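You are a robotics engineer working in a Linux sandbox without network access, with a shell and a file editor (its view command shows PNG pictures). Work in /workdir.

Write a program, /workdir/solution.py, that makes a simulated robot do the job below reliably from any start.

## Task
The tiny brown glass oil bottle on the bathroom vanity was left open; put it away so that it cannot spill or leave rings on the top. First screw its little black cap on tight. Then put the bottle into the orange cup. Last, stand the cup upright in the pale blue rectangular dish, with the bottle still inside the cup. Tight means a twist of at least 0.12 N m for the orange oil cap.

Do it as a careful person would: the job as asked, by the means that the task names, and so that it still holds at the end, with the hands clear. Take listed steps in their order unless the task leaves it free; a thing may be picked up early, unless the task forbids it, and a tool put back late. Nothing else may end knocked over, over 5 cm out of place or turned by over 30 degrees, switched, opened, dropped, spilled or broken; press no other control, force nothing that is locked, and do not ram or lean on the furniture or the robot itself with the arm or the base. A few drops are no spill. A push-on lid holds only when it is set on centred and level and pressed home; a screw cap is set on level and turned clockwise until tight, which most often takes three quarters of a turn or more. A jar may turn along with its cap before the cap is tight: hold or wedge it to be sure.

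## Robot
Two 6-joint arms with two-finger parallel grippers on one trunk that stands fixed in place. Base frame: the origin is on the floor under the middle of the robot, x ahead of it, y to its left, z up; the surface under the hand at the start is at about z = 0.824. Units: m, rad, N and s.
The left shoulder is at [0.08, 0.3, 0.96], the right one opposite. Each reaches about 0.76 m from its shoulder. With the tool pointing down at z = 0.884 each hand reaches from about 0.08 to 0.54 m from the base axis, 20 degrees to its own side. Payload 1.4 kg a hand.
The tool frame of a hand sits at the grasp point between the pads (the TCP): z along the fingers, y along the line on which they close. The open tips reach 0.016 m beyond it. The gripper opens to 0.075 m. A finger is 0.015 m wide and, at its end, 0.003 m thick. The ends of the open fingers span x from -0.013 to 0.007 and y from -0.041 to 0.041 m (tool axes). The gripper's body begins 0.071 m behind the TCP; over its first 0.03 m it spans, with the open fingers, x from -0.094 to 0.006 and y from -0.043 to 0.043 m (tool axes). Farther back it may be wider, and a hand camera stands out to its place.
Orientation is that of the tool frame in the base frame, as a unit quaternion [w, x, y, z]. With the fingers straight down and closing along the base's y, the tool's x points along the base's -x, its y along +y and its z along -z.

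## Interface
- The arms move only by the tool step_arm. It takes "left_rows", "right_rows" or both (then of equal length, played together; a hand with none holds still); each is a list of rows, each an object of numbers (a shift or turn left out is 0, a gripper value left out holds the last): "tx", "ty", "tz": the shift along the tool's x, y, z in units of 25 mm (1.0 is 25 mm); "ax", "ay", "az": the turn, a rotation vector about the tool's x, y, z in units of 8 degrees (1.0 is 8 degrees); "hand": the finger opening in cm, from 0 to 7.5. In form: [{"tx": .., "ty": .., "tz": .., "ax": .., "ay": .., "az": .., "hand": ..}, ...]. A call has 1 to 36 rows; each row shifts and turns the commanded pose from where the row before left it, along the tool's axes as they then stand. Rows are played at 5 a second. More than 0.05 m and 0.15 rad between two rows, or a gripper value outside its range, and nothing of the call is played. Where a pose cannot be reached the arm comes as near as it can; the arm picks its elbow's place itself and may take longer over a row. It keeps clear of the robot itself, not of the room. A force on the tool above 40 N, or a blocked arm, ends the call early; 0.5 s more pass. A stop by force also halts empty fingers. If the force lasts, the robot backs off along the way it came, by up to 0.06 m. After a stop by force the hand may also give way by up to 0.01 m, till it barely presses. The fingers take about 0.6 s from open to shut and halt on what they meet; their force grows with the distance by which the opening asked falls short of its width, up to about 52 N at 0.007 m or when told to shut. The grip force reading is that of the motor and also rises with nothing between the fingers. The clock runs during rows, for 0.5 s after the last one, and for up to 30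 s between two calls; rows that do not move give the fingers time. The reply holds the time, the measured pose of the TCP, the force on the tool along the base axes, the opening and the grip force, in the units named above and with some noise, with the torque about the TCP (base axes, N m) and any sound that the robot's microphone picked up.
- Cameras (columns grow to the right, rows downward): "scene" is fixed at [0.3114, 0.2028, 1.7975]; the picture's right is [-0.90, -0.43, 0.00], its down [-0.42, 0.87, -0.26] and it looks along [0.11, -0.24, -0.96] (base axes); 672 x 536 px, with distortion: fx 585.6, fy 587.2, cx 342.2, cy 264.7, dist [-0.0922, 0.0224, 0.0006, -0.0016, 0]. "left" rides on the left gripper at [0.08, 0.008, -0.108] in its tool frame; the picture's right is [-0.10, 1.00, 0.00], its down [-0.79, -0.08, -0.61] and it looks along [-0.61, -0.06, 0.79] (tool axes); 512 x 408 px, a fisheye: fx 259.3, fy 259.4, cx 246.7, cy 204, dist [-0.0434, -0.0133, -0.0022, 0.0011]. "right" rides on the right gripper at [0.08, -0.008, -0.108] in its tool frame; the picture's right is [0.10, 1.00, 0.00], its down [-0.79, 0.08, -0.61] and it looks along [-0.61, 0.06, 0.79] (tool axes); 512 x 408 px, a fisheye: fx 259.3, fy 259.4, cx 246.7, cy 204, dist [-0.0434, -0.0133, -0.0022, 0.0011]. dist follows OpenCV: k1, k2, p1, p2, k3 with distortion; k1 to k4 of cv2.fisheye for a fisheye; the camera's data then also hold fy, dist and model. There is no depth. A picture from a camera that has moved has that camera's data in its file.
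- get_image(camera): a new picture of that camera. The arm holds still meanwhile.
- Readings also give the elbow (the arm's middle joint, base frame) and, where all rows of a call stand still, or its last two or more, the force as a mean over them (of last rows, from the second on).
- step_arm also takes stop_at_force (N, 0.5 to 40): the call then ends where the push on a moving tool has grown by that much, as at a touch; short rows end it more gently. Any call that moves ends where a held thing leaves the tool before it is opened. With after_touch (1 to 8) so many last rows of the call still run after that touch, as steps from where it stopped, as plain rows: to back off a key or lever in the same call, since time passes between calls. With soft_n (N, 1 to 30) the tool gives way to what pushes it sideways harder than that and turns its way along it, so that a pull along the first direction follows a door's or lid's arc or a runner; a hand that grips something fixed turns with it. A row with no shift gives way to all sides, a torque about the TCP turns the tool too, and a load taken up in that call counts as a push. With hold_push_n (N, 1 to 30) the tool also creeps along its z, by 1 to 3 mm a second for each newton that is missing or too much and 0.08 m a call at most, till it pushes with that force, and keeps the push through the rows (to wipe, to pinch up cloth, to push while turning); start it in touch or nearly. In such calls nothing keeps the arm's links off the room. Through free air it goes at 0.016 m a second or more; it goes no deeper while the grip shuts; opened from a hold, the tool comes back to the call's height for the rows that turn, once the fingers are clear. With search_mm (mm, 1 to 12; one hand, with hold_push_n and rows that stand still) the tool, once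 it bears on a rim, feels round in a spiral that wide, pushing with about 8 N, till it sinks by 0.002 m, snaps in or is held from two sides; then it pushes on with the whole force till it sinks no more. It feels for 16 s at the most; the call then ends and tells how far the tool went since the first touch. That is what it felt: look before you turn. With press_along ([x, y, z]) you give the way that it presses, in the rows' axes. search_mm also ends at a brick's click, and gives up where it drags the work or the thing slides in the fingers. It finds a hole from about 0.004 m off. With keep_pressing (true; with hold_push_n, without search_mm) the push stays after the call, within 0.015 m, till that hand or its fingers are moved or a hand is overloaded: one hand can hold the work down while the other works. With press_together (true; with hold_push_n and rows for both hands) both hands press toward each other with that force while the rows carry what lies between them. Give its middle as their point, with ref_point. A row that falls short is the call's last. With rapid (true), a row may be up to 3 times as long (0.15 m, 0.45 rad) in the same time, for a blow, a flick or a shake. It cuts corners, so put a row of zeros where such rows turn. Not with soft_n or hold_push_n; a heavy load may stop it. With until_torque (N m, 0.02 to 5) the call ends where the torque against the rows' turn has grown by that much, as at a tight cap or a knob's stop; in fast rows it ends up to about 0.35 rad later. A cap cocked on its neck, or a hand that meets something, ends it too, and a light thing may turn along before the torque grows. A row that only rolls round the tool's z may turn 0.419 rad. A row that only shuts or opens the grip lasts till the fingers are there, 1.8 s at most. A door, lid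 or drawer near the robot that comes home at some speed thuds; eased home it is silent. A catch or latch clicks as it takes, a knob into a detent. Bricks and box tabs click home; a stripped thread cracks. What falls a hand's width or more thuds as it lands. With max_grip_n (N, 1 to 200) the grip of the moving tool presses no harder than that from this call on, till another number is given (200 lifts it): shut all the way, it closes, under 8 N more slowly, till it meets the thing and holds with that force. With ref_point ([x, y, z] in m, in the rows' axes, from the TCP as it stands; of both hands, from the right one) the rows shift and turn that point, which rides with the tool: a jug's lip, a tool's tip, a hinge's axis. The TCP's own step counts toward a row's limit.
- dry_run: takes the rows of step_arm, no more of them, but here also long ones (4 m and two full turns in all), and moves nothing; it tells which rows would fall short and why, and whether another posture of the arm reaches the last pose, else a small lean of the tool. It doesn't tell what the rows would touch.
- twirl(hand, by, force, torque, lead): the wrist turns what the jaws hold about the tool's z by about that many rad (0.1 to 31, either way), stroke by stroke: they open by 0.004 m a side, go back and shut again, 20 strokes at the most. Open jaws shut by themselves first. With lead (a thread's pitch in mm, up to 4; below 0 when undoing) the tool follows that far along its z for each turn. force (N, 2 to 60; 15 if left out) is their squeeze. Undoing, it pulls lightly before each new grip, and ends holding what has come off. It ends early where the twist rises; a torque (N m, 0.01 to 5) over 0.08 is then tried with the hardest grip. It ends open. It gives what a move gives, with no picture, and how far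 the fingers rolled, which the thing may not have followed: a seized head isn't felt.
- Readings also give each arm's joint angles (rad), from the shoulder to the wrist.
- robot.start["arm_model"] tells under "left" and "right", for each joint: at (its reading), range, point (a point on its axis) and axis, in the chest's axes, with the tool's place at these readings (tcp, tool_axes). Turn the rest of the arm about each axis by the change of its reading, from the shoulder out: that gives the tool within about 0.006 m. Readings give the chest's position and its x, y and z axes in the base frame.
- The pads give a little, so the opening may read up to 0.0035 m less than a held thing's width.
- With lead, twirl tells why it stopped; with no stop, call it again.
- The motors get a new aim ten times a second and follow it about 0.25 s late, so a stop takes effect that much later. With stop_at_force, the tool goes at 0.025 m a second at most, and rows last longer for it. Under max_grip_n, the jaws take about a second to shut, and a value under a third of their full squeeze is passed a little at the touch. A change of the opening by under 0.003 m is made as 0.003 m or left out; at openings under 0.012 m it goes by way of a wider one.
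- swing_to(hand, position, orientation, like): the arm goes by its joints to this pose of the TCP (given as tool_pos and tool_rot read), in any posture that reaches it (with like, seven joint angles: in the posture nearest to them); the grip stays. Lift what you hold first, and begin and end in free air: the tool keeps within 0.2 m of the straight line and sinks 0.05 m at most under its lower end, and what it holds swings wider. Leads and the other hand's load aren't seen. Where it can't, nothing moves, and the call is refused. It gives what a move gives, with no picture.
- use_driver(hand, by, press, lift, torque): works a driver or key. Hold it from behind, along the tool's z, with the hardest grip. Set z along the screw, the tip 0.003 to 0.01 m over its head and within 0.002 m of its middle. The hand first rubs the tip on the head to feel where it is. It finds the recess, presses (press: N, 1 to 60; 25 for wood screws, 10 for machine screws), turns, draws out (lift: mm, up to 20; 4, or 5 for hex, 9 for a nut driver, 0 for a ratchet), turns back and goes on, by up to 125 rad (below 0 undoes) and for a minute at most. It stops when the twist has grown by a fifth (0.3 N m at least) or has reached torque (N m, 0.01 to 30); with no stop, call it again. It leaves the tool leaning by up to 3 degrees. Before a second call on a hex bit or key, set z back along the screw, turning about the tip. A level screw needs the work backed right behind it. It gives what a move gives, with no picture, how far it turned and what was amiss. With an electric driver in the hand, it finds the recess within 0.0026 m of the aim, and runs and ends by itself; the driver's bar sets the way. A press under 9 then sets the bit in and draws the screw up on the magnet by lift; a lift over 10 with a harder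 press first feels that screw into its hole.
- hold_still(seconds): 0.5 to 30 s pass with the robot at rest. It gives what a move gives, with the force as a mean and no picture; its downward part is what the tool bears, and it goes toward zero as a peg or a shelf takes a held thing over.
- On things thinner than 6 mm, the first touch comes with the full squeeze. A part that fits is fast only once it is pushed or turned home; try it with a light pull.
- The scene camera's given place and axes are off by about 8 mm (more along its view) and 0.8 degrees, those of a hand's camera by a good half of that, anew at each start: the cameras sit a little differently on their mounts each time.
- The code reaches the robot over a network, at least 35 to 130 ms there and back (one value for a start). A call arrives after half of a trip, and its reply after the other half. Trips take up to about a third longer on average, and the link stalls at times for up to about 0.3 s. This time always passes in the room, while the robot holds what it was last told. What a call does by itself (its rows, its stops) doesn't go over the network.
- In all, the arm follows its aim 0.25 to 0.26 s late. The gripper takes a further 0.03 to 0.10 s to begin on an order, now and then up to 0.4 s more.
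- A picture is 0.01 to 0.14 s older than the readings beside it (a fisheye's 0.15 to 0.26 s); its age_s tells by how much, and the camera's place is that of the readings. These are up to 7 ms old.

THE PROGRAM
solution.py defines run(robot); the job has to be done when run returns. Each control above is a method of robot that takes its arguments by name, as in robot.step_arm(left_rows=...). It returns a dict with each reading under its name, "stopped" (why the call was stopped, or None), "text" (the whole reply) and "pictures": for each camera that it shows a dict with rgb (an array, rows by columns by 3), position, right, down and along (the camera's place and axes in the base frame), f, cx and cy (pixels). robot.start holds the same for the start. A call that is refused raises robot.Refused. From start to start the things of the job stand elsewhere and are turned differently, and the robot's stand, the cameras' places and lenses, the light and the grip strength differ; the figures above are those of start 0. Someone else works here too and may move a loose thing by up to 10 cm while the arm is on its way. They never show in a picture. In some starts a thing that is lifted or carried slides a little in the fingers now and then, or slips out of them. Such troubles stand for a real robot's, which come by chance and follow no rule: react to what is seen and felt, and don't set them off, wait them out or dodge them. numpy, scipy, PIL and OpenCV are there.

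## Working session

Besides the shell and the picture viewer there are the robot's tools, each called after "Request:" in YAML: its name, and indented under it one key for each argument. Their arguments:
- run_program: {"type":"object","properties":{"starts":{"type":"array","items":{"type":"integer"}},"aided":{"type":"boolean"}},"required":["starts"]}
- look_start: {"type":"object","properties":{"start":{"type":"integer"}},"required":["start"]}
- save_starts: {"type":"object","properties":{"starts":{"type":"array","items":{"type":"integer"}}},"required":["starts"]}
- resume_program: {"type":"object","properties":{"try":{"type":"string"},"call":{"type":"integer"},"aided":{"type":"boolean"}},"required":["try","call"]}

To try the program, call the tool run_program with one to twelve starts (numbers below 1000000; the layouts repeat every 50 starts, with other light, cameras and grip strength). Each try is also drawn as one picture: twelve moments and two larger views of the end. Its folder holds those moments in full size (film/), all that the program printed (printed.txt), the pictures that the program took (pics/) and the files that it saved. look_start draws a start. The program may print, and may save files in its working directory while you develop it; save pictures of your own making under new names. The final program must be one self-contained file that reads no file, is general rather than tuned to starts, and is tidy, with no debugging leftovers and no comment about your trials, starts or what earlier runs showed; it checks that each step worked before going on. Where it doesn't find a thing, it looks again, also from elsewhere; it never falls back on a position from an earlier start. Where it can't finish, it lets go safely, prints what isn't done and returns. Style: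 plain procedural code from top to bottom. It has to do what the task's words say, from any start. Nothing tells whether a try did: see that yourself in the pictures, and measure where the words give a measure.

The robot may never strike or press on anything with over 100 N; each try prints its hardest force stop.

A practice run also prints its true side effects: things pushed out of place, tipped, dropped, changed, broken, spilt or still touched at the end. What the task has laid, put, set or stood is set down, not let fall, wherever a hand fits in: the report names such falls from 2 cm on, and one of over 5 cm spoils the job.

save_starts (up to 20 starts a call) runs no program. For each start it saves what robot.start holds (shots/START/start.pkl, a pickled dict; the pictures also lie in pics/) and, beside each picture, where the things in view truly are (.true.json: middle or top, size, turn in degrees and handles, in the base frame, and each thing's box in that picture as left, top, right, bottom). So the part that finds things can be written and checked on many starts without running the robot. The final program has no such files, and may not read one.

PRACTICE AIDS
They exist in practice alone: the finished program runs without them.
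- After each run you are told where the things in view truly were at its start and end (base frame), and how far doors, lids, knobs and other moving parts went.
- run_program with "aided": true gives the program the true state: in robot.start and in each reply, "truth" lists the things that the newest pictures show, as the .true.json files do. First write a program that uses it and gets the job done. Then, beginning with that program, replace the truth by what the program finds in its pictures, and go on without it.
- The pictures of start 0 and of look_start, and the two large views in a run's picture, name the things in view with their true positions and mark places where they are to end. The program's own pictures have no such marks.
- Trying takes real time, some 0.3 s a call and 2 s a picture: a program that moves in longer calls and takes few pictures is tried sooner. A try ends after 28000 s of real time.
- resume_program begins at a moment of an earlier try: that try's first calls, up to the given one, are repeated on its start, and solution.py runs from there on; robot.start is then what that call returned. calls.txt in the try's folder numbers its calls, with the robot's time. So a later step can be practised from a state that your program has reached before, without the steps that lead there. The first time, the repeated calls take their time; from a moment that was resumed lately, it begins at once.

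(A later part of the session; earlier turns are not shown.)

```bash
cd /workdir; cat src/e_job.py src/f_cap.py
```

```text
# ---------------------------------------------------------------- taking and setting down
# A grip: its height on the thing, its depth beyond the TCP, the opening before it, the width it should meet,
# its force, and the heights between which the thing stands out of the fingers.

GRIPS = {
    "cap": {"thing": "cap", "height": 14 * MM, "depth": 8 * MM, "open": 0.034, "width": 0.0182, "force": 35,
            "bare": (-1, 2 * MM)},
    "waist": {"thing": "bottle", "height": 27 * MM, "depth": 5 * MM, "open": 0.054, "width": 0.027, "force": 35,
              "bare": (44 * MM, 1)},
    "body": {"thing": "bottle", "height": 19 * MM, "depth": 7 * MM, "open": 0.05, "width": 0.027, "force": 50,
             "bare": (44 * MM, 1)},
    "top": {"thing": "bottle", "height": 64 * MM, "depth": 8 * MM, "open": 0.03, "width": 0.0182, "force": 42,
            "bare": (-1, 48 * MM)},
    "cup": {"thing": "cup", "height": 68 * MM, "depth": 2 * MM, "open": 0.075, "width": 0.064, "force": 12},
}
CAP_TILTS = (30, 35, 40, 45, 50, 55)
WAIST_TILTS = (40, 30, 50, 20)
TOP_TILTS = (25, 30, 35, 40, 45, 50)
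CUP_TILTS = (45, 50, 55, 60, 40, 65, 30)
LOW = 0.012


def grip_pose(grip, place, azimuth, tilt):
    return tool_at(place + UP * grip["height"], leaning(azimuth, tilt), grip["depth"])


def way_in(grip, azimuth):
    """Where the hand looks from before it closes in, and where it stops on the way, from the grip's pose."""
    if grip is GRIPS["cup"]:
        return [UP * 0.03 - heading(azimuth) * 0.06, UP * 0.008 - heading(azimuth) * 0.035]
    return [UP * 0.07, UP * 0.03] if grip["width"] > 0.02 else [UP * 0.05, UP * 0.018]


def room_for(hand, grip, place, azimuth, tilt, offsets=(), ignore=(), partner=None):
    """The clearance of a grip on a thing at this place, also at these offsets from it; negative if out of reach."""
    poses = [shifted(grip_pose(grip, place, azimuth, tilt), offset) for offset in [0 * UP, *offsets]]
    if not all(reachable(hand, pose) for pose in poses[::-1]):
        return -1.0
    return min(clearances(hand, pose, grip["open"], (grip["thing"], *ignore), partner).min() for pose in poses)


def best_azimuth(hand, grip, place, tilt, lift, taking=True, ignore=()):
    """The best side from which to grip a thing at this place and lift it so far, as merit and azimuth."""
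    radial = bearing(place - shoulder(hand))
    best = (-1.0, radial)
    for swing in sorted(np.arange(-60, 61, 10) * DEG, key=abs):
        cost = 0.008 * abs(swing)
        if 0.025 - cost > best[0]:
            offsets = (way_in(grip, radial + swing) if taking else []) + [UP * lift]
            gap = room_for(hand, grip, place, radial + swing, tilt, offsets, ignore)
            if gap > 0.008:
                best = max(best, (min(gap, 0.025) - cost, radial + swing))
    return best


def plan_carry(hands, grip, goal, lift, tilts, ignore=()):
    """The hand, tilt and first azimuth that suit both taking a thing and bringing it down at goal, or None."""
    plans = []
    for hand in hands:
        for rank, tilt in enumerate(np.array(tilts) * DEG):
            first, azimuth = best_azimuth(hand, grip, place_of(grip["thing"]), tilt, lift)
            second = first if goal is None or first == -1 else best_azimuth(hand, grip, goal, tilt, lift, False, ignore)[0]
            if second > -1:
                plans.append((min(first, second) - 0.001 * rank, hand, tilt, azimuth))
                if min(first, second) > 0.02:
                    break
    return max(plans)[1:] if plans else None


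def take_up(hand, grip):
    """The thing now rides with the hand, whose fingers have drawn it to their middle."""
    name = grip["thing"]
    S["loose"].discard(name)
    S["grip"][hand], S["taken_from"][name] = grip, place_of(name)
    hand_over(name, hand)
    loosen(name, [0.7 * MM, 4 * MM, 0.7 * MM, 2 * DEG, 1 * DEG, 2 * DEG])
    foot, axes = local_pose(name)
    J = slopes(lambda x: local_pose(name, x))
    lean = np.cross(axes[:, 2], [0, 1, 0]) @ J[3:]
    learn(np.array([J[1] + grip["height"] * lean, lean]),
          -np.array([foot[1] + grip["height"] * axes[1, 2], axes[1, 2]]), [0.3 * MM, 0.4 * DEG])


def allow_sliding(name, by, tipping):
    """Lets the next picture move a held thing along the pads and tip it about the grip."""
    s, foot = S["slot"][name], local_pose(name)[0]
    pivot = UP * S["grip"][S["holder"][name]]["depth"]
    ways = np.array([[by, 0, 0, 0, 0, 0], [0, 0, by, 0, 0, 0],
                     np.r_[np.cross([0, 1, 0], foot - pivot), 0, 1, 0] * tipping])
    S["P"][s, s] += ways.T @ ways


def holds(hand, grip):
    return abs(opening(hand) - grip["width"]) < (0.008 if grip is GRIPS["cup"] else 0.003)


def grasp(hand, grip, azimuth, tilt):
    """Closes in on a thing under the eye of the hand's camera and grips it."""
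    name = grip["thing"]
    far, near = way_in(grip, azimuth)
    set_fingers(hand, grip["open"])
    travel(hand, shifted(grip_pose(grip, place_of(name), azimuth, tilt), far))
    seen, moved = look(hand)
    if moved or look("scene")[1]:
        raise Trouble("something has been moved")
    if name not in seen:
        raise Trouble(f"the {name} is not where it was")
    for offset, step in ((near, 0.01), (0 * UP, 0.005)):
        pose = shifted(grip_pose(grip, place_of(name), azimuth, tilt), offset)
        go(hand, pose, step=step)
        settle(hand, pose, 2 * MM, 2)
        if look(hand)[1]:
            go(hand, shifted(pose, far - offset), step=0.008)
            raise Trouble("something has been moved")
    settle(hand, grip_pose(grip, place_of(name), azimuth, tilt), (2.5 if grip is GRIPS["cup"] else 1.3) * MM, 2)
    set_fingers(hand, 0, grip["force"])
    take_up(hand, grip)
    if not holds(hand, grip):
        raise Trouble(f"the fingers did not close on the {name}")


def bringing(name, place, azimuth, axis=UP):
    """The pose of the hand that holds a thing which puts it on this place, along this axis."""
    foot, axes = thing_pose(name)
    pose = turned_about(tool_pose(S["holder"][name]), foot, np.cross(axes[:, 2], axis))
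    swing = (azimuth - azimuth_of(pose) + np.pi) % (2 * np.pi) - np.pi
    return shifted(turned_about(pose, foot, axis * swing), place - foot)


def check_load(hand, doubt=1.0):
    """Makes sure that the hand still holds its thing, and sees how that now sits in the fingers."""
    grip = S["grip"][hand]
    if not holds(hand, grip):
        raise Trouble(f"the {grip['thing']} has slipped out")
    if grip is not GRIPS["cap"]:
        allow_sliding(grip["thing"], 3 * MM * doubt, 4 * DEG * doubt)
    return look(hand)


def pick_up(hands, grip, goal, lift, tilts, ignore=()):
    """Grips a thing in a way that also suits its goal. Gives the hand that has it."""
    plan = plan_carry(hands, grip, goal, lift, tilts, ignore)
    if not plan:
        raise Trouble(f"no hand can take the {grip['thing']} where it has to go")
    hand, tilt, azimuth = plan
    grasp(hand, grip, azimuth, tilt)
    return hand


def raise_to(hand, lift):
    """Lifts what the hand holds straight up, until its foot is so high over the top."""
    missing = TOP + lift - place_of(S["grip"][hand]["thing"])[2]
    if missing > 0.003:
        go(hand, shifted(tool_pose(hand), UP * missing), step=0.008)


def carry(hand, place, lift, ignore=()):
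    """Carries what the hand holds, upright and so high over the top, to this place."""
    grip = S["grip"][hand]
    raise_to(hand, lift)
    check_load(hand)
    azimuth = best_azimuth(hand, grip, place, tilt_of(tool_pose(hand)), lift, False, ignore)[1]
    goal = bringing(grip["thing"], np.r_[place[:2], TOP + lift], azimuth)
    travel(hand, goal, goal[0][2] - TOP, step=0.012, swing=0.06)
    check_load(hand, 0.2 if "cup" in ignore else 1.0)


def lower(hand, place):
    """Lowers what the hand holds onto this place until it stands."""
    name, azimuth = S["grip"][hand]["thing"], azimuth_of(tool_pose(hand))
    go(hand, bringing(name, place + UP * 0.008, azimuth), step=0.006)
    settle(hand, bringing(name, place + UP * 0.006, azimuth), 2 * MM, 2)
    ease(hand, -UP * (place_of(name)[2] - place[2] + 0.003))
    if place_of(name)[2] > place[2] + 0.006:
        raise Trouble(f"the {name} does not come down")


def release(hand, floor=TOP):
    """Opens the fingers on a thing that stands, and draws the hand back."""
    grip, pose = S["grip"].pop(hand), tool_pose(hand)
    place = place_of(grip["thing"])
    set_fingers(hand, grip["open"])
    stand_at(grip["thing"], place, 3 * MM, floor)
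    S["loose"].add(grip["thing"])
    go(hand, *[shifted(pose, offset) for offset in way_in(grip, azimuth_of(pose))[::-1]], step=0.008)


def shift_thing(grip, goal, tilts):
    """Stands a thing elsewhere on the top, keeping it just above the top on the way."""
    hand = pick_up(HANDS, grip, goal, LOW, tilts)
    carry(hand, goal, LOW)
    lower(hand, goal)
    release(hand)
    look(hand)
    park(hand)


def front_places(name, depths):
    """Places along the top's front, the nearest to this thing first, and the gap that it would have there."""
    places = apply(S["vanity"], grid(depths, np.arange(0.05, 0.42, 0.02))).reshape(-1, 3)
    return [(place, gaps_to_things(place[None], [name]).min() - radius(name))
            for place in sorted(places, key=lambda place: flat_distance(place, place_of(name)))]


def move_cup_aside():
    start = place_of("cup")
    places = [(min(gap, 0.065) - 0.1 * flat_distance(place, start), place) for place, gap in front_places("cup", [0.045])
              if flat_distance(place, start) > 0.025]
    shift_thing(GRIPS["cup"], max(places, key=lambda entry: entry[0])[1], CUP_TILTS)


# ---------------------------------------------------------------- capping the bottle
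# The right hand holds the bottle low and nearly level, with its camera hanging off the vanity's edge.
# The left hand works above it, from the side.

LEAN = 16 * DEG


def turning_range(place, holder, tilts, first):
    """The longest run of azimuths, clockwise from first, at which the left hand can have the cap on the neck."""
    runs = [[]]
    for azimuth in azimuth_of(holder[0]) + np.arange(first, -136, -7.5) * DEG:
        if all(room_for("left", GRIPS["top"], place, azimuth, tilt, [UP * 0.035], ["cap"], holder) > 0.006 for tilt in tilts):
            runs[-1].append(azimuth)
        else:
            runs.append([])
    return max(runs, key=len)[:9]


def plan_turning(place, holder, cap_tilt):
    """The azimuths and lean for setting the cap on, and the tilt and azimuths of the strokes that tighten it, or None."""
    for lean in (LEAN, -LEAN) if cap_tilt < 42 * DEG else (-LEAN,):
        setting = turning_range(place, holder, [cap_tilt, cap_tilt + lean], -90)
        if len(setting) > 1:
            for tilt in np.array([20, 25, 30, 40]) * DEG:
                stroke = turning_range(place, holder, [tilt], -45)
                if len(stroke) > 4:
                    return {"setting": setting[:4], "lean": lean, "tilt": tilt, "stroke": stroke}
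    return None


def plan_hold(place, cap_tilt, least_room):
    """The azimuth and tilt at which the right hand holds a bottle at this place for capping, or None."""
    body, options = GRIPS["body"], []
    for azimuth in bearing(S["vanity"][1][:, 0]) + np.arange(25, 76, 5) * DEG:
        for tilt in (88 * DEG, 85 * DEG):
            room = room_for("right", body, place, azimuth, tilt, way_in(body, azimuth))
            if room > least_room:
                options.append((azimuth, tilt))
                break
    for azimuth, tilt in options[::-1]:
        if plan_turning(place, (grip_pose(body, place, azimuth, tilt), body["width"]), cap_tilt):
            return azimuth, tilt
    return None


def hold_bottle(cap_tilt):
    """Has the right hand hold the bottle, after bringing that to the front if need be."""
    plan = plan_hold(place_of("bottle"), cap_tilt, 0.009)
    if not plan:
        places = [place for depth in (0.035, 0.026, 0.02) for place, gap in front_places("bottle", [depth]) if gap > 0.02]
        goal = next((place for place in places if plan_hold(place, cap_tilt, 0.012)), None)
        if goal is None:
            move_cup_aside()
            raise Trouble("there was no room to hold the bottle")
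        shift_thing(GRIPS["waist"], goal, WAIST_TILTS)
        plan = plan_hold(place_of("bottle"), cap_tilt, 0.007)
    if not plan:
        raise Trouble("the bottle cannot be held where it stands")
    grasp("right", GRIPS["body"], *plan)
    look("right")
    holder = grip_pose(GRIPS["body"], place_of("bottle"), *plan), opening("right")
    S["turning"] = plan_turning(place_of("bottle"), holder, cap_tilt)
    if not S["turning"]:
        raise Trouble("there is no room to turn the cap")


def cap_from_neck(azimuth):
    """Where the cap's mouth is from the top of the neck: ahead along azimuth, aside and up."""
    return (place_of("cap") - apply(thing_pose("bottle"), UP * NECK_TOP)) @ turn(UP * azimuth)


def over_neck(azimuth, offset, lean=0.0):
    """The left hand's pose that has the cap's mouth at this offset from the top of the neck, leaning so far back."""
    bottle = thing_pose("bottle")
    axis = unit(bottle[1][:, 2] - heading(azimuth) * np.tan(lean))
    return bringing("cap", apply(bottle, UP * NECK_TOP) + turn(UP * azimuth) @ offset, azimuth, axis)


def feel_rim(azimuth, way):
    """Brings the cap over the neck and touches the neck's rim with its edge. Gives the height of that touch."""
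    behind = np.array([-5.5 * way, 0, 0])
    travel("left", over_neck(azimuth, behind + UP * 0.035), 0.11, step=0.018)
    check_load("left")
    settle("left", over_neck(azimuth, behind + UP * 0.022), 2 * MM, 2)
    check_load("left")
    settle("left", over_neck(azimuth, behind + UP * 0.01), 1.5 * MM, 2)
    ease_to("left", over_neck(azimuth, behind), 2.5)
    if cap_from_neck(azimuth)[2] < -5 * MM:
        raise Trouble("the cap does not meet the neck")
    return cap_from_neck(azimuth)[2]


def seat_cap(azimuth, lean):
    """Draws the leaning cap over the neck until its low edge catches and it drops on, then sets it level."""
    way = np.sign(lean) * MM
    rim = feel_rim(azimuth, way)
    for aside in np.array([0, 2, -2, 0, 3.5, -3.5, 1, -1]) * MM:
        ease_to("left", over_neck(azimuth, np.r_[cap_from_neck(azimuth)[:2], rim + 0.011]))
        if cap_from_neck(azimuth)[2] > rim - 3.5 * MM:
            settle("left", over_neck(azimuth, [-4.5 * way, aside, rim + 0.006], lean), 1.2 * MM, 3)
            for forward in (-3, 3, 8, 13, 18):
                ease_to("left", over_neck(azimuth, [forward * way, aside, rim - 2 * MM], lean), 2.0)
                ahead, _, up = cap_from_neck(azimuth)
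                if up < rim - 3.5 * MM or ahead / way > 8:
                    break
        ease_to("left", over_neck(azimuth, [cap_from_neck(azimuth)[0] / 2, aside, rim - 3 * MM]), 2.5)
        if not holds("left", GRIPS["cap"]):
            raise Trouble("the cap has slipped out")
        up = cap_from_neck(azimuth)[2]
        if rim - 8.5 * MM < up < rim - 3.8 * MM:
            return
        rim = max(rim, up)
    raise Trouble("the cap does not go over the neck")


def twist_cap(angle, limit):
    """Turns the cap clockwise while pressing it down, then opens the fingers. Tells whether the twist rose to limit."""
    start, (foot, axes) = tool_pose("left"), thing_pose("bottle")
    aims = [shifted(as_read("left", turned_about(start, foot, -axes[:, 2] * part)), -UP * 0.003)
            for part in np.linspace(0, angle, 5)[1:]]
    stop = command("left", aims, swing=0.05, until_torque=limit)
    twist = (S["now"]["left_ft_torque"][2] - S["now"]["right_ft_torque"][2]) / 2
    S["turned"] += azimuth_of(start) - azimuth_of(tool_pose("left"))
    set_fingers("left", GRIPS["top"]["open"])
    return "torque" in (stop or "") or twist > 0.24


def put_cap_on():
    locate("cup", "bottle", "cap")
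    if not plan_carry(["left"], GRIPS["cap"], None, 0.11, CAP_TILTS):
        move_cup_aside()
        locate("cup", "bottle", "cap")
    plan = plan_carry(["left"], GRIPS["cap"], None, 0.11, CAP_TILTS)
    if not plan:
        raise Trouble("the cap is out of reach")
    _, tilt, azimuth = plan
    hold_bottle(tilt)
    grasp("left", GRIPS["cap"], azimuth, tilt)
    raise_to("left", 0.02)
    check_load("left")
    setting = S["turning"]["setting"]
    seat_cap(setting[0], S["turning"]["lean"])
    S["turned"] = 0.0
    twist_cap(setting[0] - setting[-1], 0.15)
    del S["grip"]["left"]
    S["holder"]["cap"] = None
    S["known"].discard("cap")
    S["shape"]["bottle"] = SHAPES["bottle"][:1] + [SHAPES["cap"][0] + UP * CAP_SEAT]
    S["done"].add("cap on")


def grip_cap():
    """Takes the open left hand round to the start of a stroke and shuts it on the cap."""
    top, tilt, azimuths = GRIPS["top"], S["turning"]["tilt"], S["turning"]["stroke"]
    point, present = apply(thing_pose("bottle"), UP * top["height"]), azimuth_of(tool_pose("left"))
    way = [tool_at(point, leaning(azimuth, tilt), top["depth"]) for azimuth in azimuths[::-1]
           if azimuth > present - 4 * DEG or azimuth == azimuths[0]]
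    go("left", *way, swing=0.14)
    settle("left", way[-1])
    set_fingers("left", 0, top["force"])
    if opening("left") < 0.0135:
        set_fingers("left", top["open"])
        S["done"].discard("cap on")
        S["shape"]["bottle"] = SHAPES["bottle"]
        S["loose"].add("cap")
        raise Trouble("the cap is not on the neck")
    if not (holds("left", top) and holds("right", GRIPS["body"])):
        raise Trouble("the fingers did not close on the cap")


def tighten_cap():
    """Turns the cap stroke by stroke until three strokes in a row meet its stop."""
    top = GRIPS["top"]
    if "right" not in S["grip"]:
        locate("cup", "bottle")
        hold_bottle(30 * DEG)
        set_fingers("left", top["open"])
        pose = grip_pose(top, place_of("bottle"), S["turning"]["stroke"][-1], S["turning"]["tilt"])
        travel("left", shifted(pose, UP * 0.035))
        look("left")
        go("left", grip_pose(top, place_of("bottle"), azimuth_of(pose), tilt_of(pose)), step=0.005)
    stops = 0
    for _ in range(24):
        grip_cap()
        stops = stops + 1 if twist_cap(np.ptp(S["turning"]["stroke"]), 0.25 if stops else 0.15) else 0
        if stops == 3:
            break
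    if stops < 3 or S["turned"] < 120 * DEG:
        raise Trouble("the cap does not run down its thread to the stop")
    S["done"].add("cap tight")
    go("left", shifted(tool_pose("left"), UP * 0.04), step=0.008)
    park("left")
    release("right")
```

```bash
cd /workdir; cat src/g_run.py src/dev.py; ls runs; ls tools
```

```text
# ---------------------------------------------------------------- putting it away

def room_in_cup(pose, width):
    """How near the fingers, at this pose and opening, come to the cup's wall from inside."""
    v = apply(pose, hand_model(round(width / MM))["edges"]) - place_of("cup")
    wall = CUP_MOUTH - 0.066 * np.maximum(height("cup") - v[:, 2], 0)
    return least_gap(np.c_[wall - np.hypot(v[:, 0], v[:, 1]), v[:, 2] - height("cup")])


def place_in_cup(azimuth):
    """The place on the cup's floor that leaves the most room for the fingers that hold the bottle."""
    places = [place_of("cup") + UP * CUP_FLOOR + heading(azimuth) * ahead * MM for ahead in range(9)]
    return max(places, key=lambda place: room_in_cup(bringing("bottle", place, azimuth), GRIPS["top"]["open"]))


def bottle_shows_in_cup(view):
    """Whether something dark stands within the cup's rim, in a picture from above."""
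    rim = place_of("cup") + lathe([(0.8 * CUP_MOUTH / MM, height("cup") / MM)])
    inside = paint(view, camera_pose(view), [rim]) > 0
    level = view["colour"].max(-1)[inside]
    return np.mean(level < 0.55 * np.percentile(level, 75)) > 0.04


def check_cup():
    """Finds the cup and makes sure that the bottle is in it."""
    locate("cup")
    if not any(bottle_shows_in_cup(take_view("scene")) for _ in range(2)):
        S["done"].discard("bottle in cup")
        S["loose"].add("bottle")
        raise Trouble("the bottle is not in the cup")


def put_bottle_in_cup():
    locate("cup", "bottle")
    lift = height("cup") + 0.015
    hand = pick_up(HANDS, GRIPS["top"], place_of("cup") + UP * CUP_FLOOR, lift, TOP_TILTS, ["cup"])
    beside = place_of("cup") + unit(place_of("bottle") - place_of("cup")) * 0.08
    if flat_distance(place_of("bottle"), place_of("cup")) > 0.11 and on_ledge(beside):
        carry(hand, beside, LOW)
    for _ in range(3):
        carry(hand, place_of("cup"), lift, ["cup"])
        look("scene")
        seen, moved = look(hand)
        if "cup" in seen and flat_distance(place_of("bottle"), place_of("cup")) < 0.012:
            break
    else:
        raise Trouble("the cup is not under the bottle")
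    azimuth = azimuth_of(tool_pose(hand))
    settle(hand, bringing("bottle", place_of("cup") + UP * (lift - 0.005), azimuth), 2 * MM, 2)
    for level in (0.06, 0.03):
        pose = bringing("bottle", place_in_cup(azimuth) + UP * level, azimuth)
        go(hand, pose, step=0.005)
        settle(hand, pose, 2 * MM, 2)
    lower(hand, place_in_cup(azimuth))
    release(hand, TOP + CUP_FLOOR)
    S["known"].discard("bottle")
    S["loose"].discard("bottle")
    S["done"].add("bottle in cup")


def cup_is_in_dish():
    return np.all(np.abs(apply(inverse(S["dish"]), place_of("cup")))[:2] < DISH[:2] - 0.028)


def put_cup_in_dish():
    cup, lift = GRIPS["cup"], DISH[2] + 0.016
    check_cup()
    if not S["dish"]:
        raise Trouble("the dish is not to be seen")
    if cup_is_in_dish():
        S["done"].add("cup in dish")
        return
    halfway = next(place for place, gap in sorted(front_places("cup", [0.05]), key=lambda entry: flat_distance(entry[0], S["dish"][0]))
                   if gap > 0.03 and apply(inverse(S["vanity"]), place)[1] > 0.14)
    if not plan_carry(HANDS, cup, S["dish"][0] + UP * DISH_FLOOR, lift, CUP_TILTS):
        shift_thing(cup, halfway, CUP_TILTS)
    hand = pick_up(HANDS, cup, S["dish"][0] + UP * DISH_FLOOR, lift, CUP_TILTS)
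    if flat_distance(place_of("cup"), S["dish"][0]) > flat_distance(halfway, S["dish"][0]) + 0.03:
        carry(hand, halfway, LOW)
    for _ in range(3):
        look("scene")
        if flat_distance(place_of("cup"), S["dish"][0]) < 0.015:
            break
        carry(hand, S["dish"][0] + UP * DISH_FLOOR, lift)
    else:
        raise Trouble("the dish is not under the cup")
    lower(hand, S["dish"][0] + UP * DISH_FLOOR)
    release(hand, TOP + DISH_FLOOR)
    check_cup()
    if not cup_is_in_dish():
        raise Trouble("the cup is not in the dish")
    S["done"].add("cup in dish")


# ---------------------------------------------------------------- the job

def put_back(hand):
    """Stands what the hand holds where it came from, or on a free place near there."""
    grip = S["grip"][hand]
    name, home = grip["thing"], S["taken_from"][grip["thing"]]
    if grip is not GRIPS["body"] and np.linalg.norm(place_of(name) - home) > 0.008:
        places = [home] + sorted((place for place, _ in front_places(name, [0.045])), key=lambda place: flat_distance(place, home))
        home = next((place for place in places if gaps_to_things(place[None], [name]).min() > radius(name) + 0.02), home)
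        carry(hand, home, max(LOW, place_of(name)[2] - TOP + 0.01))
        lower(hand, home)
    release(hand)


def let_go(hand):
    """Sets down what the hand holds, and takes the hand out of the way."""
    grip = S["grip"].get(hand)
    if grip:
        play(hand, [{}] * 4)
        if holds(hand, grip):
            put_back(hand)
        else:
            del S["grip"][hand]
            S["holder"][grip["thing"]] = None
            S["known"].discard(grip["thing"])
            S["loose"].add(grip["thing"])
    if tool_pose(hand)[0][2] < TOP + 0.11:
        set_fingers(hand, max(opening(hand), grip["open"] if grip else 0.03))
        command(hand, [shifted(read_pose(hand), UP * 0.05)], step=0.008)
    park(hand)


def clear_hands():
    for hand in HANDS * 2:
        try:
            let_go(hand)
        except (Trouble, S["robot"].Refused) as trouble:
            print("trouble while letting go:", trouble)


STEPS = {"things found": survey, "cap on": put_cap_on, "cap tight": tighten_cap,
         "bottle in cup": put_bottle_in_cup, "cup in dish": put_cup_in_dish}


def run(robot):
    begin(robot)
    for _ in range(10):
        try:
            for result, step in STEPS.items():
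                if result not in S["done"]:
                    step()
            print("done: the capped bottle stands in the cup, and the cup in the dish")
            return
        except (Trouble, robot.Refused) as trouble:
            print("trouble:", trouble)
            clear_hands()
    print("not done:", ", ".join(result for result in STEPS if result not in S["done"]))


# ======== DEV ONLY
import pickle as _pk, time as _time, traceback as _tb
np.set_printoptions(precision=2,suppress=True,linewidth=220)
DEV={'log':[],'truth':{},'n':0,'save':True}
TN={'orange oil cap':'cap','orange oil bottle':'bottle','orange cup':'cup','soap dish':'dish'}
class _Rec:
    def __init__(s,r): s.r=r; s.start=r.start; s.Refused=r.Refused; DEV['log']=[('start',{},r.start)]; DEV['truth']={}; DEV['n']=0; DEV['stops']=0; s.note(r.start)
    def note(s,r):
        for t in r.get('truth',[]) or []:
            if t['name'] in TN: DEV['truth'][TN[t['name']]]=t
    def __getattr__(s,name):
        def f(**k):
            r=getattr(s.r,name)(**k); s.note(r)
            if 'truth' in r: r=dict(r,truth=[t for t in r['truth'] if t['name'] in TN])
            DEV['log'].append((name,k,r))
            if name!='dry_run':
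                ex=[l for l in r.get('text','').split('\n') if not l.startswith(('time','left_','right_','chest','taken','left joints allow','right joints allow'))]
                if r.get('stopped') or ex: print('   !!',len(DEV['log'])-1,name,ex)
            return r
        return f
def overlay(view,sc=2):
    im=cv2.resize(np.asarray(view['rgb'])[...,::-1].copy(),None,fx=sc,fy=sc,interpolation=cv2.INTER_CUBIC)
    for name in (['fingers'] if view['camera'] in HANDS else [])+sorted(S['known']):
        cam=seen_from(view,name); px=project(view,cam,outline_of(view,name,cam)[0]); vis=sample(clear_pixels(view,name),px)
        for u,v in zip(px,vis):
            x,y=((u+.5)*sc-.5).round().astype(int)
            if 0<=x<im.shape[1] and 0<=y<im.shape[0]: im[y,x]=(0,255,0) if v else (255,0,255)
    return im
_fit=fit_outlines
def fit_outlines(view,names,J):
    o=_fit(view,names,J); view.setdefault('fits',{}).update(o[2]); return o
def terr(name):
    t=DEV['truth'].get(name)
    if not t or name not in S['known']: return ''
    p,R=thing_pose(name); c=p+R[:,2]*{'cap':.008,'bottle':.0295,'cup':.0425}[name]
    return f"{name}{((c-t['centre'])*1e3).round(1)}t{np.degrees(np.arccos(R[2,2])):.0f}/{t['tilt']}"
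_study=study
def study(view):
    t=_time.process_time(); o=_study(view); DEV['n']+=1
    print(f" pic{DEV['n']} {view['camera']}",' '.join(f"{k}:{v[0]:.2f}/{v[1]:.2f}"+('' if o.get(k) else '!') for k,v in view.get('fits',{}).items()),'|',' '.join(terr(n) for n in SHAPES),f'{_time.process_time()-t:.1f}s')
    if DEV['save']: cv2.imwrite(f"o{DEV['n']:03d}.jpg",overlay(view),[cv2.IMWRITE_JPEG_QUALITY,92])
    return o
_search=search
def search(view,name,near=None):
    o=_search(view,name,near); print('   search',view['camera'],name,None if o[0] is None else o[0]*1e3,round(o[1],2)); return o
def tr(tag=''):
    T=DEV['truth']; print('  T',tag,S['now']['time'],' '.join(f"{n}{[round(v*1e3) for v in T[n]['centre']]}y{T[n]['yaw']:.0f}t{T[n]['tilt']}" for n in('cap','bottle','cup') if n in T))
def st(h,tag=''):
    n=S['now']; print('  ',tag,h,'p',tool_pose(h)[0]*1e3,'lag',difference(S['aim'][h],read_pose(h))*np.r_[[1e3]*3,[57.3]*3],'F',n[h+'_wrist_force'],'T',n[h+'_ft_torque'],'w',n[h+'_width'],n[h+'_finger_force'])
def _trace(name,after=None):
    f=globals()[name]
    def g(*a,**k):
        show=[(np.round(x,3).tolist() if isinstance(x,(np.ndarray,float)) else [n for n in GRIPS if GRIPS[n] is x][0] if isinstance(x,dict) else x) for x in a]
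        print(f"> {name} {show} call {len(DEV['log'])-1} t={S['now']['time']:.0f}")
        o=f(*a,**k)
        if after: after(o,*a)
        return o
    globals()[name]=g
def rel(tag=''):
    az=azimuth_of(tool_pose('left')); F=turn(UP*az); r=cap_from_neck(az); T=DEV['truth']; b=thing_pose('bottle'); c=thing_pose('cap')
    if 'cap' in T and 'bottle' in T: print('  ',tag,'rel',(r*1e3).round(1),'ctr',((apply(c,UP*.008)-apply(b,UP*.0295))@F*1e3).round(1),'TRUE',((np.array(T['cap']['centre'])-T['bottle']['centre'])@F*1e3).round(),T['cap']['tilt'],T['bottle']['tilt'])
    else: print('  ',tag,'rel',(r*1e3).round(1))
_ease=ease
def ease(hand,shift,twist=0*UP):
    _ease(hand,shift,twist)
    if S['holder']['cap']=='left' and S['holder']['bottle'] and np.linalg.norm(cap_from_neck(0))<.03: rel('ease %.1f'%(shift[2]*1e3))
def _tw(o,*a):
    n=S['now']; T=DEV['truth']; print('     twist',o,'turned %.0f'%(S['turned']/DEG),*[f"{k} y{T[k]['yaw']} t{T[k]['tilt']} {T[k]['centre']}" for k in('cap','bottle') if k in T],[r[2]['left_ft_torque'][2] for r in DEV['log'][-2:-1]],[r[2]['right_ft_torque'][2] for r in DEV['log'][-2:-1]])
for _n in('survey','put_cap_on','tighten_cap','put_bottle_in_cup','put_cup_in_dish','let_go','shift_thing','move_cup_aside','put_back','seat_cap','carry','locate'): _trace(_n)
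_trace('grasp',lambda o,h,*a:(st(h),tr())); _trace('lower',lambda o,h,*a:(st(h),tr())); _trace('release',lambda o,*a:tr()); _trace('twist_cap',_tw)
_trace('hold_bottle',lambda o,*a:print('   turning',{k:np.round(np.array(v)/DEG).tolist() for k,v in S['turning'].items()}))
STEPS={k:globals()[f.__name__] for k,f in STEPS.items()}
_run=run
_print=print
def print(*a,**k):
    if DEV.get('file'):
        _print(*a,**k,file=DEV['file'],flush=True)
        if not str(a[0]).startswith(('trouble','done','not done','RESULT','restored')): return
    _print(*a,**k)
def run(robot):
    if DEV['save']: DEV['file']=open('dev.txt','w')
    try: _run(_Rec(robot))
    finally: _pk.dump(DEV['log'],open('log.pkl','wb'))
003_start0
004_start12
005_start12
006_start12
007_start12
008_start12
009_start12
010_start12
011_start12
012_start12
013_start12
014_start12
015_start12
016_start12
017_start0
017_start1
017_start2
017_start3
017_start4
017_start5
018_start0
019_start2
020_start2
021_start1
021_start10
021_start11
021_start13
021_start14
021_start2
021_start4
021_start5
021_start6
021_start7
021_start8
021_start9
ba.py
boxpnp.py
cam.py
ed.py
errmodel.py
fing.py
fric.py
fric2.py
kin.py
mock.py
mont.py
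off.py
plan0.py
pnp.py
replay.py
sil.py
state.py
stiff.py
summ.py
```

```bash
cd /workdir; for s in 5 9; do echo "=== $s"; grep -n -E "seat_cap|ease|trouble|twist|turning|put_back|!!" runs/021_start$s/dev.txt | cut -c1-190 | head -75; done
```

```text
=== 5
31:> release ['right'] call 40 t=69
42:   turning {'setting': [-100.0, -108.0, -115.0, -123.0], 'lean': -16.0, 'tilt': 20.0, 'stroke': [-55.0, -63.0, -70.0, -78.0, -85.0, -92.0, -100.0, -108.0, -115.0]}
51:> seat_cap [-1.745, -0.279] call 71 t=124
53:   ease -12.5 rel [ 6.5  0.9 24. ] ctr [ 6.6  1.2 62.5] TRUE [ 7.  0. 60.] 0 0
55:   ease -13.1 rel [ 4.2 -0.8  9.1] ctr [ 4.3 -0.5 47.6] TRUE [ 5. -1. 45.] 1 0
56:   ease 0.5 rel [ 4.8 -0.3  8.3] ctr [ 5.   0.  46.8] TRUE [ 6. -1. 44.] 1 0
57:   ease -20.8 rel [ 5.7 -0.2  1. ] ctr [ 5.8  0.2 39.5] TRUE [ 6. -1. 37.] 1 0
58:   ease 23.9 rel [ 4.5 -0.5 11.8] ctr [ 4.6 -0.2 50.3] TRUE [ 5. -1. 47.] 1 0
59:   ease -3.5 rel [ 5.   0.2 10.8] ctr [ 7.2  0.4 49. ] TRUE [ 7. -1. 45.] 16 0
60:   ease -2.7 rel [4.7 0.5 5.3] ctr [ 7.   0.8 43.5] TRUE [ 7. -1. 40.] 17 0
61:   ease 1.2 rel [ 3.6 -0.8  7.4] ctr [ 5.9 -0.5 45.6] TRUE [ 6. -2. 42.] 17 0
62:   ease -16.6 rel [ 3.2 -0.5  0.2] ctr [ 5.5 -0.2 38.3] TRUE [ 5. -1. 35.] 17 0
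63:   ease -0.0 rel [1.1 0.1 0.1] ctr [ 3.3  0.3 38.3] TRUE [ 4. -1. 35.] 16 0
64:   ease -0.1 rel [-3.4  1.5 -2.5] ctr [-1.2  1.8 35.7] TRUE [-2.  1. 32.] 7 2
65:   ease -4.3 rel [-2.   0.7 -1.4] ctr [-1.8  1.  37.1] TRUE [-3.  0. 33.] 20 2
66:   ease 24.1 rel [-1.4  0.   7. ] ctr [-1.3  0.4 45.5] TRUE [-3. -1. 41.] 20 2
67:   ease -3.2 rel [4.7 1.7 8.7] ctr [ 7.   1.9 46.9] TRUE [ 4.  2. 43.] 6 2
68:   ease -17.5 rel [4.4 1.8 3.6] ctr [ 6.7  2.1 41.8] TRUE [ 4.  2. 38.] 5 2
69:   ease -0.1 rel [2.7 2.9 3.5] ctr [ 4.9  3.1 41.7] TRUE [ 4.  3. 38.] 6 2
70:   ease -0.1 rel [0.7 3.9 3.7] ctr [ 2.9  4.1 41.9] TRUE [ 4.  3. 38.] 6 2
71:   ease -0.0 rel [-3.4  3.5  3. ] ctr [-1.3  3.7 41.3] TRUE [-2.  3. 38.] 7 2
72:   ease 0.3 rel [-7.3  3.4  2.4] ctr [-5.1  3.7 40.7] TRUE [-5.  2. 38.] 7 2
73:   ease -4.5 rel [-4.6  1.5  1.3] ctr [-4.4  1.8 39.8] TRUE [-6.  2. 37.] 20 2
74:   ease 24.7 rel [-3.9  0.5  8.8] ctr [-3.7  0.8 47.3] TRUE [-4.  0. 43.] 20 2
75:   ease -3.4 rel [ 4.9 -2.1  8.6] ctr [ 7.2 -1.8 46.8] TRUE [ 4. -1. 43.] 5 2
76:   ease -17.2 rel [ 4.5 -1.5  2.8] ctr [ 6.9 -1.2 41. ] TRUE [ 4. -1. 38.] 3 2
77:   ease 0.0 rel [ 3.1 -0.9  2.8] ctr [ 5.4 -0.7 41. ] TRUE [ 4. -1. 38.] 4 2
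78:   ease -0.1 rel [ 0.4 -0.1  2.7] ctr [ 2.6  0.  40.9] TRUE [ 2. -2. 38.] 5 2
79:   ease 0.0 rel [-4.3 -1.4  1.9] ctr [-2.  -1.2 40.1] TRUE [-3. -3. 37.] 4 2
80:   ease 0.0 rel [-9.2 -1.2  1.6] ctr [-7.  -1.  39.8] TRUE [-7. -2. 37.] 5 2
81:   ease -4.5 rel [-5.6 -1.2 -0.2] ctr [-5.4 -0.9 38.3] TRUE [-8. -0. 35.] 18 2
82:   ease 24.1 rel [-5.2 -1.3  7.2] ctr [-5.  -1.  45.7] TRUE [-7. -1. 42.] 18 2
83:   ease -3.3 rel [4.8 1.  7.5] ctr [ 7.1  1.2 45.7] TRUE [ 4.  2. 42.] 3 2
84:   ease -16.5 rel [4.3 0.5 2.9] ctr [ 6.6  0.8 41.1] TRUE [ 5.  1. 38.] 3 1
85:   ease -0.0 rel [2.4 1.7 2.8] ctr [ 4.6  1.9 41.1] TRUE [ 4.  1. 38.] 4 1
86:   ease -0.1 rel [0.2 1.9 2.7] ctr [ 2.3  2.1 40.9] TRUE [ 2.  1. 38.] 4 1
87:   ease 0.0 rel [-4.4  1.6  1.6] ctr [-2.3  1.9 39.9] TRUE [-3.  0. 37.] 4 1
88:   ease 0.1 rel [-8.3  1.1  1.3] ctr [-6.1  1.4 39.6] TRUE [-6. -0. 37.] 4 1
89:   ease -4.5 rel [-4.2  0.3 -0.5] ctr [-4.   0.6 38. ] TRUE [-7.  1. 35.] 18 1
90:   ease 24.2 rel [-3.8 -1.2  7.3] ctr [-3.6 -0.9 45.8] TRUE [-5. -2. 42.] 18 1
91:   ease -3.3 rel [5.3 2.9 6.6] ctr [ 7.6  3.2 44.8] TRUE [ 5.  3. 41.] 3 1
92:   ease -15.8 rel [3.9 4.3 2.8] ctr [ 6.3  4.6 41. ] TRUE [ 4.  4. 38.] 3 1
93:   ease -0.1 rel [2.3 4.9 2.7] ctr [ 4.5  5.2 40.9] TRUE [ 3.  5. 38.] 3 1
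94:   ease -0.1 rel [-1.1  5.4  2.6] ctr [ 1.1  5.6 40.8] TRUE [ 0.  4. 38.] 4 1
95:   ease 0.0 rel [-5.2  5.2  2.2] ctr [-3.   5.4 40.4] TRUE [-3.  5. 38.] 4 1
96:   ease 0.1 rel [-10.6   5.    1.8] ctr [-8.5  5.2 40. ] TRUE [-8.  4. 37.] 4 1
97:   ease -4.5 rel [-7.4  3.2  0.4] ctr [-7.3  3.5 38.9] TRUE [-11.   3.  36.] 18 1
98:   ease 24.1 rel [-8.2  2.2  6.4] ctr [-8.   2.6 44.9] TRUE [-11.   2.  41.] 18 1
99:   ease -3.2 rel [ 3.2 -3.1  8.2] ctr [ 5.5 -2.9 46.4] TRUE [ 2. -3. 43.] 3 1
100:   ease -0.6 rel [ 5.1 -4.3  4.6] ctr [ 7.5 -3.9 42.7] TRUE [ 5. -5. 39.] 2 1
101:   ease 1.9 rel [ 4.7 -3.3  4.9] ctr [ 7. -3. 43.] TRUE [ 5. -3. 39.] 2 1
102:   ease -14.5 rel [ 4.1 -4.4  3.2] ctr [ 6.3 -4.1 41.4] TRUE [ 3. -5. 38.] 3 1
103:   ease -0.0 rel [ 1.5 -3.   2.9] ctr [ 3.6 -2.7 41.2] TRUE [ 3. -4. 38.] 4 1
104:   ease -0.1 rel [-3.1 -3.3  2.4] ctr [-1.  -3.  40.6] TRUE [-2. -4. 37.] 4 1
105:   ease 0.1 rel [-9.1 -1.5  1.6] ctr [-7.  -1.3 39.8] TRUE [-8. -2. 37.] 4 1
106:   ease -4.4 rel [-6.9 -2.5 -0.5] ctr [-6.8 -2.2 38. ] TRUE [-10.  -2.  35.] 18 1
107:   ease 24.1 rel [-6.9 -2.6 11.1] ctr [-6.8 -2.3 49.6] TRUE [-9. -4. 46.] 19 1
108:   ease -3.3 rel [4.1 0.6 9.3] ctr [ 6.3  0.9 47.5] TRUE [ 3.  1. 44.] 3 1
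109:   ease -1.4 rel [4.6 0.8 5.9] ctr [ 6.9  1.1 44.1] TRUE [ 4.  1. 40.] 3 1
110:   ease -15.3 rel [4.  1.  2.7] ctr [ 6.2  1.3 40.8] TRUE [ 4.  1. 38.] 3 1
111:   ease 0.0 rel [1.6 1.9 2.6] ctr [ 3.8  2.1 40.8] TRUE [ 2.  1. 38.] 4 1
112:   ease -0.1 rel [-3.   1.6  1.6] ctr [-0.9  1.8 39.8] TRUE [-2.  1. 37.] 4 1
113:   ease 0.1 rel [-7.7  1.8  1.4] ctr [-5.6  2.1 39.7] TRUE [-6.  1. 37.] 4 1
114:   ease 0.0 rel [-12.3   1.8   1.6] ctr [-10.1   2.1  39.8] TRUE [-10.   1.  37.] 4 1
115:   ease -4.5 rel [-8.1  1.  -0.5] ctr [-8.   1.3 38. ] TRUE [-10.   1.  35.] 18 1
116:   ease 24.0 rel [-7.9  0.6  7.6] ctr [-7.8  1.  46.1] TRUE [-10.   0.  42.] 19 1
117:   ease -3.3 rel [ 4.3 -0.5  9.7] ctr [ 6.4 -0.3 47.9] TRUE [ 3. -0. 45.] 4 1
118:   ease -1.6 rel [ 4.6 -1.3  6.3] ctr [ 7.  -1.  44.5] TRUE [ 4. -2. 41.] 2 1
119:   ease -15.6 rel [ 3.8 -1.   2.6] ctr [ 6.  -0.7 40.8] TRUE [ 4. -1. 38.] 3 1
120:   ease -0.0 rel [ 1.2 -0.2  2.4] ctr [ 3.4  0.1 40.7] TRUE [ 2. -2. 38.] 4 1
121:   ease -0.1 rel [-2.8 -0.9  2.1] ctr [-0.7 -0.7 40.3] TRUE [-2. -2. 37.] 4 1
122:   ease 0.1 rel [-6.6 -0.8  1.6] ctr [-4.5 -0.5 39.8] TRUE [-6. -2. 37.] 4 1
123:   ease 0.1 rel [-10.3   0.1   1.2] ctr [-8.2  0.4 39.5] TRUE [-9. -2. 37.] 4 1
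124:   ease -4.7 rel [-6.3 -0.8 -0.5] ctr [-6.2 -0.4 38. ] TRUE [-9. -1. 35.] 19 1
125:trouble: the cap does not go over the neck
=== 9
24:   turning {'setting': [-74.0, -82.0], 'lean': 16.0, 'tilt': 20.0, 'stroke': [-29.0, -37.0, -44.0, -52.0, -59.0, -66.0, -74.0, -82.0, -89.0]}
33:> seat_cap [-1.292, 0.279] call 46 t=74
35:   ease -14.7 rel [-6.1 -0.8 21.5] ctr [-5.9 -0.5 60. ] TRUE [-6. -0. 58.] 0 0
37:   ease -11.6 rel [-6.  -1.2 11.9] ctr [-5.7 -0.9 50.4] TRUE [-6. -2. 48.] 0 0
38:   ease -1.3 rel [-6.   0.2  9.3] ctr [-5.7  0.5 47.8] TRUE [-6.  1. 46.] 0 0
39:   ease -20.6 rel [-6.8 -2.4  0.2] ctr [-6.5 -2.  38.7] TRUE [-7. -1. 37.] 1 0
40:   ease 22.1 rel [-7.8 -3.3  7.4] ctr [-7.4 -2.9 45.9] TRUE [-7. -3. 43.] 1 0
41:   ease -6.3 rel [-5.   0.   0.9] ctr [-6.8  0.4 39.1] TRUE [-5. -1. 36.] 15 0
42:   ease 3.6 rel [-5.2 -1.4  5.9] ctr [-7.1 -1.  44.1] TRUE [-6. -2. 42.] 16 0
43:   ease 0.2 rel [-4.4 -0.7  8.3] ctr [-6.3 -0.4 46.5] TRUE [-5. -1. 44.] 16 0
44:   ease -19.7 rel [-5.1  0.3 -1.5] ctr [-7.   0.6 36.8] TRUE [-6.  1. 35.] 16 0
45:   ease 0.3 rel [-1.5 -0.2 -1. ] ctr [-3.4  0.1 37.2] TRUE [-4.  0. 35.] 16 0
46:   ease -0.3 rel [ 2.2 -0.2 -4.5] ctr [ 0.4  0.3 33.7] TRUE [ 0.  0. 32.] 6 1
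47:   ease -2.7 rel [-0.6  0.1 -3.5] ctr [-0.3  0.5 35. ] TRUE [ 1. -0. 32.] 7 1
48:   ease 26.8 rel [-1.3  1.8  7.8] ctr [-0.8  2.  46.3] TRUE [ 2.  1. 42.] 7 1
49:   ease -4.9 rel [-4.6  2.1  3.5] ctr [-6.3  2.4 41.7] TRUE [-1.  1. 38.] 9 1
50:   ease 2.1 rel [-5.3  0.3  7.3] ctr [-7.   0.6 45.5] TRUE [-3. -0. 42.] 10 1
51:   ease -0.4 rel [-3.7  3.6  8.7] ctr [-5.4  3.9 47. ] TRUE [-1.  2. 44.] 10 1
52:   ease -20.3 rel [-4.6  0.5 -0.4] ctr [-6.3  0.9 37.8] TRUE [-3. -0. 36.] 10 1
53:   ease -0.3 rel [-2.1 -0.3 -3.6] ctr [-3.9  0.1 34.7] TRUE [ 0.  0. 31.] 0 0
54:   ease -2.7 rel [-3.6  0.2 -3.2] ctr [-3.3  0.7 35.3] TRUE [ 0.  0. 31.] 0 0
55:   ease 26.4 rel [-5.3  1.1 -0.6] ctr [-4.4  0.9 37.9] TRUE [-0. -1. 31.] 1 1
56:   ease -1.8 rel [-5.6  0.2 -1.6] ctr [-7.   0.  36.7] TRUE [ 1. -0. 31.] 1 1
57:   ease 5.6 rel [-6.8 -0.6 -1.1] ctr [-7.8 -1.3 37.2] TRUE [ 1. -1. 31.] 2 2
58:   ease 2.3 rel [-4.8 -1.2 -0.8] ctr [-5.7 -2.  37.4] TRUE [ 1. -0. 32.] 2 3
59:   ease -11.7 rel [-5.1 -2.2 -2.1] ctr [-6.2 -2.8 36.2] TRUE [ 1. -1. 32.] 2 2
60:   ease -2.0 rel [-3.4 -1.9 -2.3] ctr [-4.6 -2.4 36. ] TRUE [-0. -1. 31.] 1 1
61:   ease -1.1 rel [-1.4 -1.3 -2.2] ctr [-2.7 -1.4 36.1] TRUE [ 0.  0. 32.] 1 1
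62:   ease -1.8 rel [ 2.1  0.4 -2.3] ctr [ 0.7  0.3 36. ] TRUE [ 1. -0. 32.] 1 1
63:   ease -1.0 rel [ 3.8  0.7 -2.5] ctr [ 2.3  0.9 35.8] TRUE [ 0.  0. 32.] 0 0
64:   ease -4.7 rel [-1.   0.1 -1.8] ctr [-0.6  0.1 36.7] TRUE [ 1. -0. 31.] 1 1
65:   ease 28.1 rel [-1.8  0.3  0.2] ctr [-0.6 -0.3 38.7] TRUE [ 1. -1. 32.] 2 2
66:   ease 0.0 rel [-3.1  0.1  0.5] ctr [-4.  -0.6 38.7] TRUE [ 1. -1. 31.] 2 2
67:   ease 3.8 rel [-3.9 -1.   0.6] ctr [-4.7 -2.  38.8] TRUE [ 1. -1. 31.] 3 3
68:   ease 1.5 rel [-3.4 -1.4  0.2] ctr [-3.9 -2.7 38.4] TRUE [ 1. -1. 32.] 3 4
69:   ease -12.4 rel [-3.8 -1.7 -0.5] ctr [-4.5 -2.9 37.7] TRUE [ 1. -1. 31.] 3 3
70:   ease -1.8 rel [-2.7 -1.9 -0.8] ctr [-3.5 -2.8 37.5] TRUE [ 1. -1. 32.] 3 3
71:   ease -1.6 rel [-0.4 -1.  -0.8] ctr [-1.4 -1.7 37.5] TRUE [ 1. -0. 32.] 2 2
72:   ease -1.8 rel [ 2.1  0.2 -0.7] ctr [ 1.  -0.4 37.5] TRUE [ 1. -1. 31.] 2 2
73:   ease -1.3 rel [ 4.5  0.2 -0.9] ctr [ 3.2 -0.2 37.4] TRUE [ 0.  0. 31.] 2 1
74:   ease -4.2 rel [-0.2  0.4  0.1] ctr [ 0.7 -0.1 38.6] TRUE [ 1. -1. 31.] 2 2
75:   ease 28.1 rel [-1.   0.8  2.4] ctr [ 0.6 -0.6 40.9] TRUE [ 1. -2. 31.] 4 4
76:   ease 1.6 rel [-1.7  1.3  1.9] ctr [-2.1 -0.1 40.2] TRUE [ 1. -1. 32.] 3 4
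77:   ease 3.2 rel [-1.3  0.1  1.9] ctr [-1.7 -1.5 40.1] TRUE [ 2. -2. 32.] 4 4
78:   ease 1.4 rel [-2.1  0.1  1.9] ctr [-2.3 -1.8 40.1] TRUE [ 2. -2. 31.] 4 5
79:   ease -14.1 rel [-2.5  0.6  0.7] ctr [-2.9 -1.  38.9] TRUE [ 2. -2. 32.] 4 4
80:   ease -2.3 rel [-1.   0.2  0.3] ctr [-1.6 -1.1 38.6] TRUE [ 2. -2. 32.] 3 3
81:   ease -2.1 rel [0.9 1.  0.2] ctr [ 0.1  0.  38.5] TRUE [ 1. -1. 31.] 3 3
82:   ease -2.5 rel [3.6 1.6 0. ] ctr [ 2.6  0.8 38.3] TRUE [ 1. -1. 31.] 2 2
83:   ease -1.5 rel [4.1 1.5 0.1] ctr [ 3.   1.  38.4] TRUE [ 1. -0. 32.] 2 2
84:   ease -5.4 rel [0.6 1.3 1. ] ctr [ 1.5  0.7 39.5] TRUE [ 1. -1. 32.] 2 2
85:   ease 29.4 rel [-1.2  1.   3.4] ctr [ 0.6 -0.6 41.8] TRUE [ 0. -2. 31.] 4 4
86:   ease 2.4 rel [-1.7  0.7  3. ] ctr [-1.9 -1.2 41.2] TRUE [ 0. -2. 31.] 4 4
87:   ease 2.2 rel [-1.4 -0.3  2.9] ctr [-1.4 -2.6 41.1] TRUE [ 1. -2. 31.] 5 5
88:   ease 0.1 rel [-1.8 -0.6  3.1] ctr [-1.7 -3.1 41.2] TRUE [ 2. -2. 31.] 5 5
89:   ease -14.6 rel [-2.2 -1.3  1.7] ctr [-2.3 -3.5 39.9] TRUE [ 1. -2. 31.] 5 5
90:   ease -1.7 rel [-1.5 -1.5  1.6] ctr [-1.7 -3.5 39.8] TRUE [ 1. -2. 32.] 4 4
91:   ease -2.2 rel [ 0.4 -0.8  1.4] ctr [ 0.1 -2.6 39.7] TRUE [ 2. -2. 31.] 4 4
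92:   ease -1.0 rel [ 2.8 -0.   1.6] ctr [ 2.3 -1.5 39.9] TRUE [ 1. -1. 31.] 4 3
93:   ease -2.5 rel [4.4 0.3 1.3] ctr [ 3.7 -1.  39.6] TRUE [ 1. -1. 31.] 3 3
94:   ease -4.5 rel [0.5 0.5 2.5] ctr [ 2.  -1.1 40.9] TRUE [ 2. -2. 31.] 4 3
95:   ease 30.4 rel [-0.6  0.   4.7] ctr [ 1.7 -2.4 43. ] TRUE [ 1. -2. 31.] 6 6
96:   ease 2.8 rel [-0.5  0.5  4.3] ctr [-0.2 -1.9 42.5] TRUE [ 2. -3. 31.] 5 6
97:   ease 3.0 rel [-1.  -0.4  4.7] ctr [-0.5 -3.2 42.8] TRUE [ 2. -3. 32.] 6 6
98:   ease 0.6 rel [-1.2 -0.4  4.7] ctr [-0.7 -3.2 42.8] TRUE [ 1. -2. 31.] 6 7
99:   ease -14.9 rel [-1.9 -0.8  3.1] ctr [-1.7 -3.4 41.3] TRUE [ 1. -2. 31.] 6 6
100:   ease -2.0 rel [-1.  -0.9  3.2] ctr [-0.8 -3.3 41.4] TRUE [ 1. -2. 32.] 6 5
101:   ease -1.3 rel [-0.1 -0.6  2.5] ctr [ 0.  -2.9 40.8] TRUE [ 1. -2. 31.] 5 5
102:   ease -1.1 rel [ 2.9 -0.   2.9] ctr [ 2.9 -2.  41.1] TRUE [ 2. -2. 31.] 5 5
103:   ease -2.1 rel [4.5 0.7 2.5] ctr [ 4.4 -1.1 40.7] TRUE [ 2. -2. 31.] 4 4
104:   ease -4.8 rel [1.5 0.5 3.8] ctr [ 3.4 -1.5 42.2] TRUE [ 2. -2. 31.] 5 5
105:   ease 30.1 rel [0.2 1.  6.1] ctr [ 2.8 -1.8 44.4] TRUE [ 1. -2. 31.] 6 7
106:   ease 1.7 rel [-1.3 -0.3  5.9] ctr [-0.6 -3.3 44.1] TRUE [ 2. -4. 32.] 7 7
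107:   ease 1.6 rel [-1.4 -0.8  5.5] ctr [-0.7 -4.  43.6] TRUE [ 2. -3. 31.] 7 7
108:   ease 0.8 rel [-1.6 -1.   5.7] ctr [-0.6 -4.4 43.7] TRUE [ 3. -3. 31.] 8 8
```

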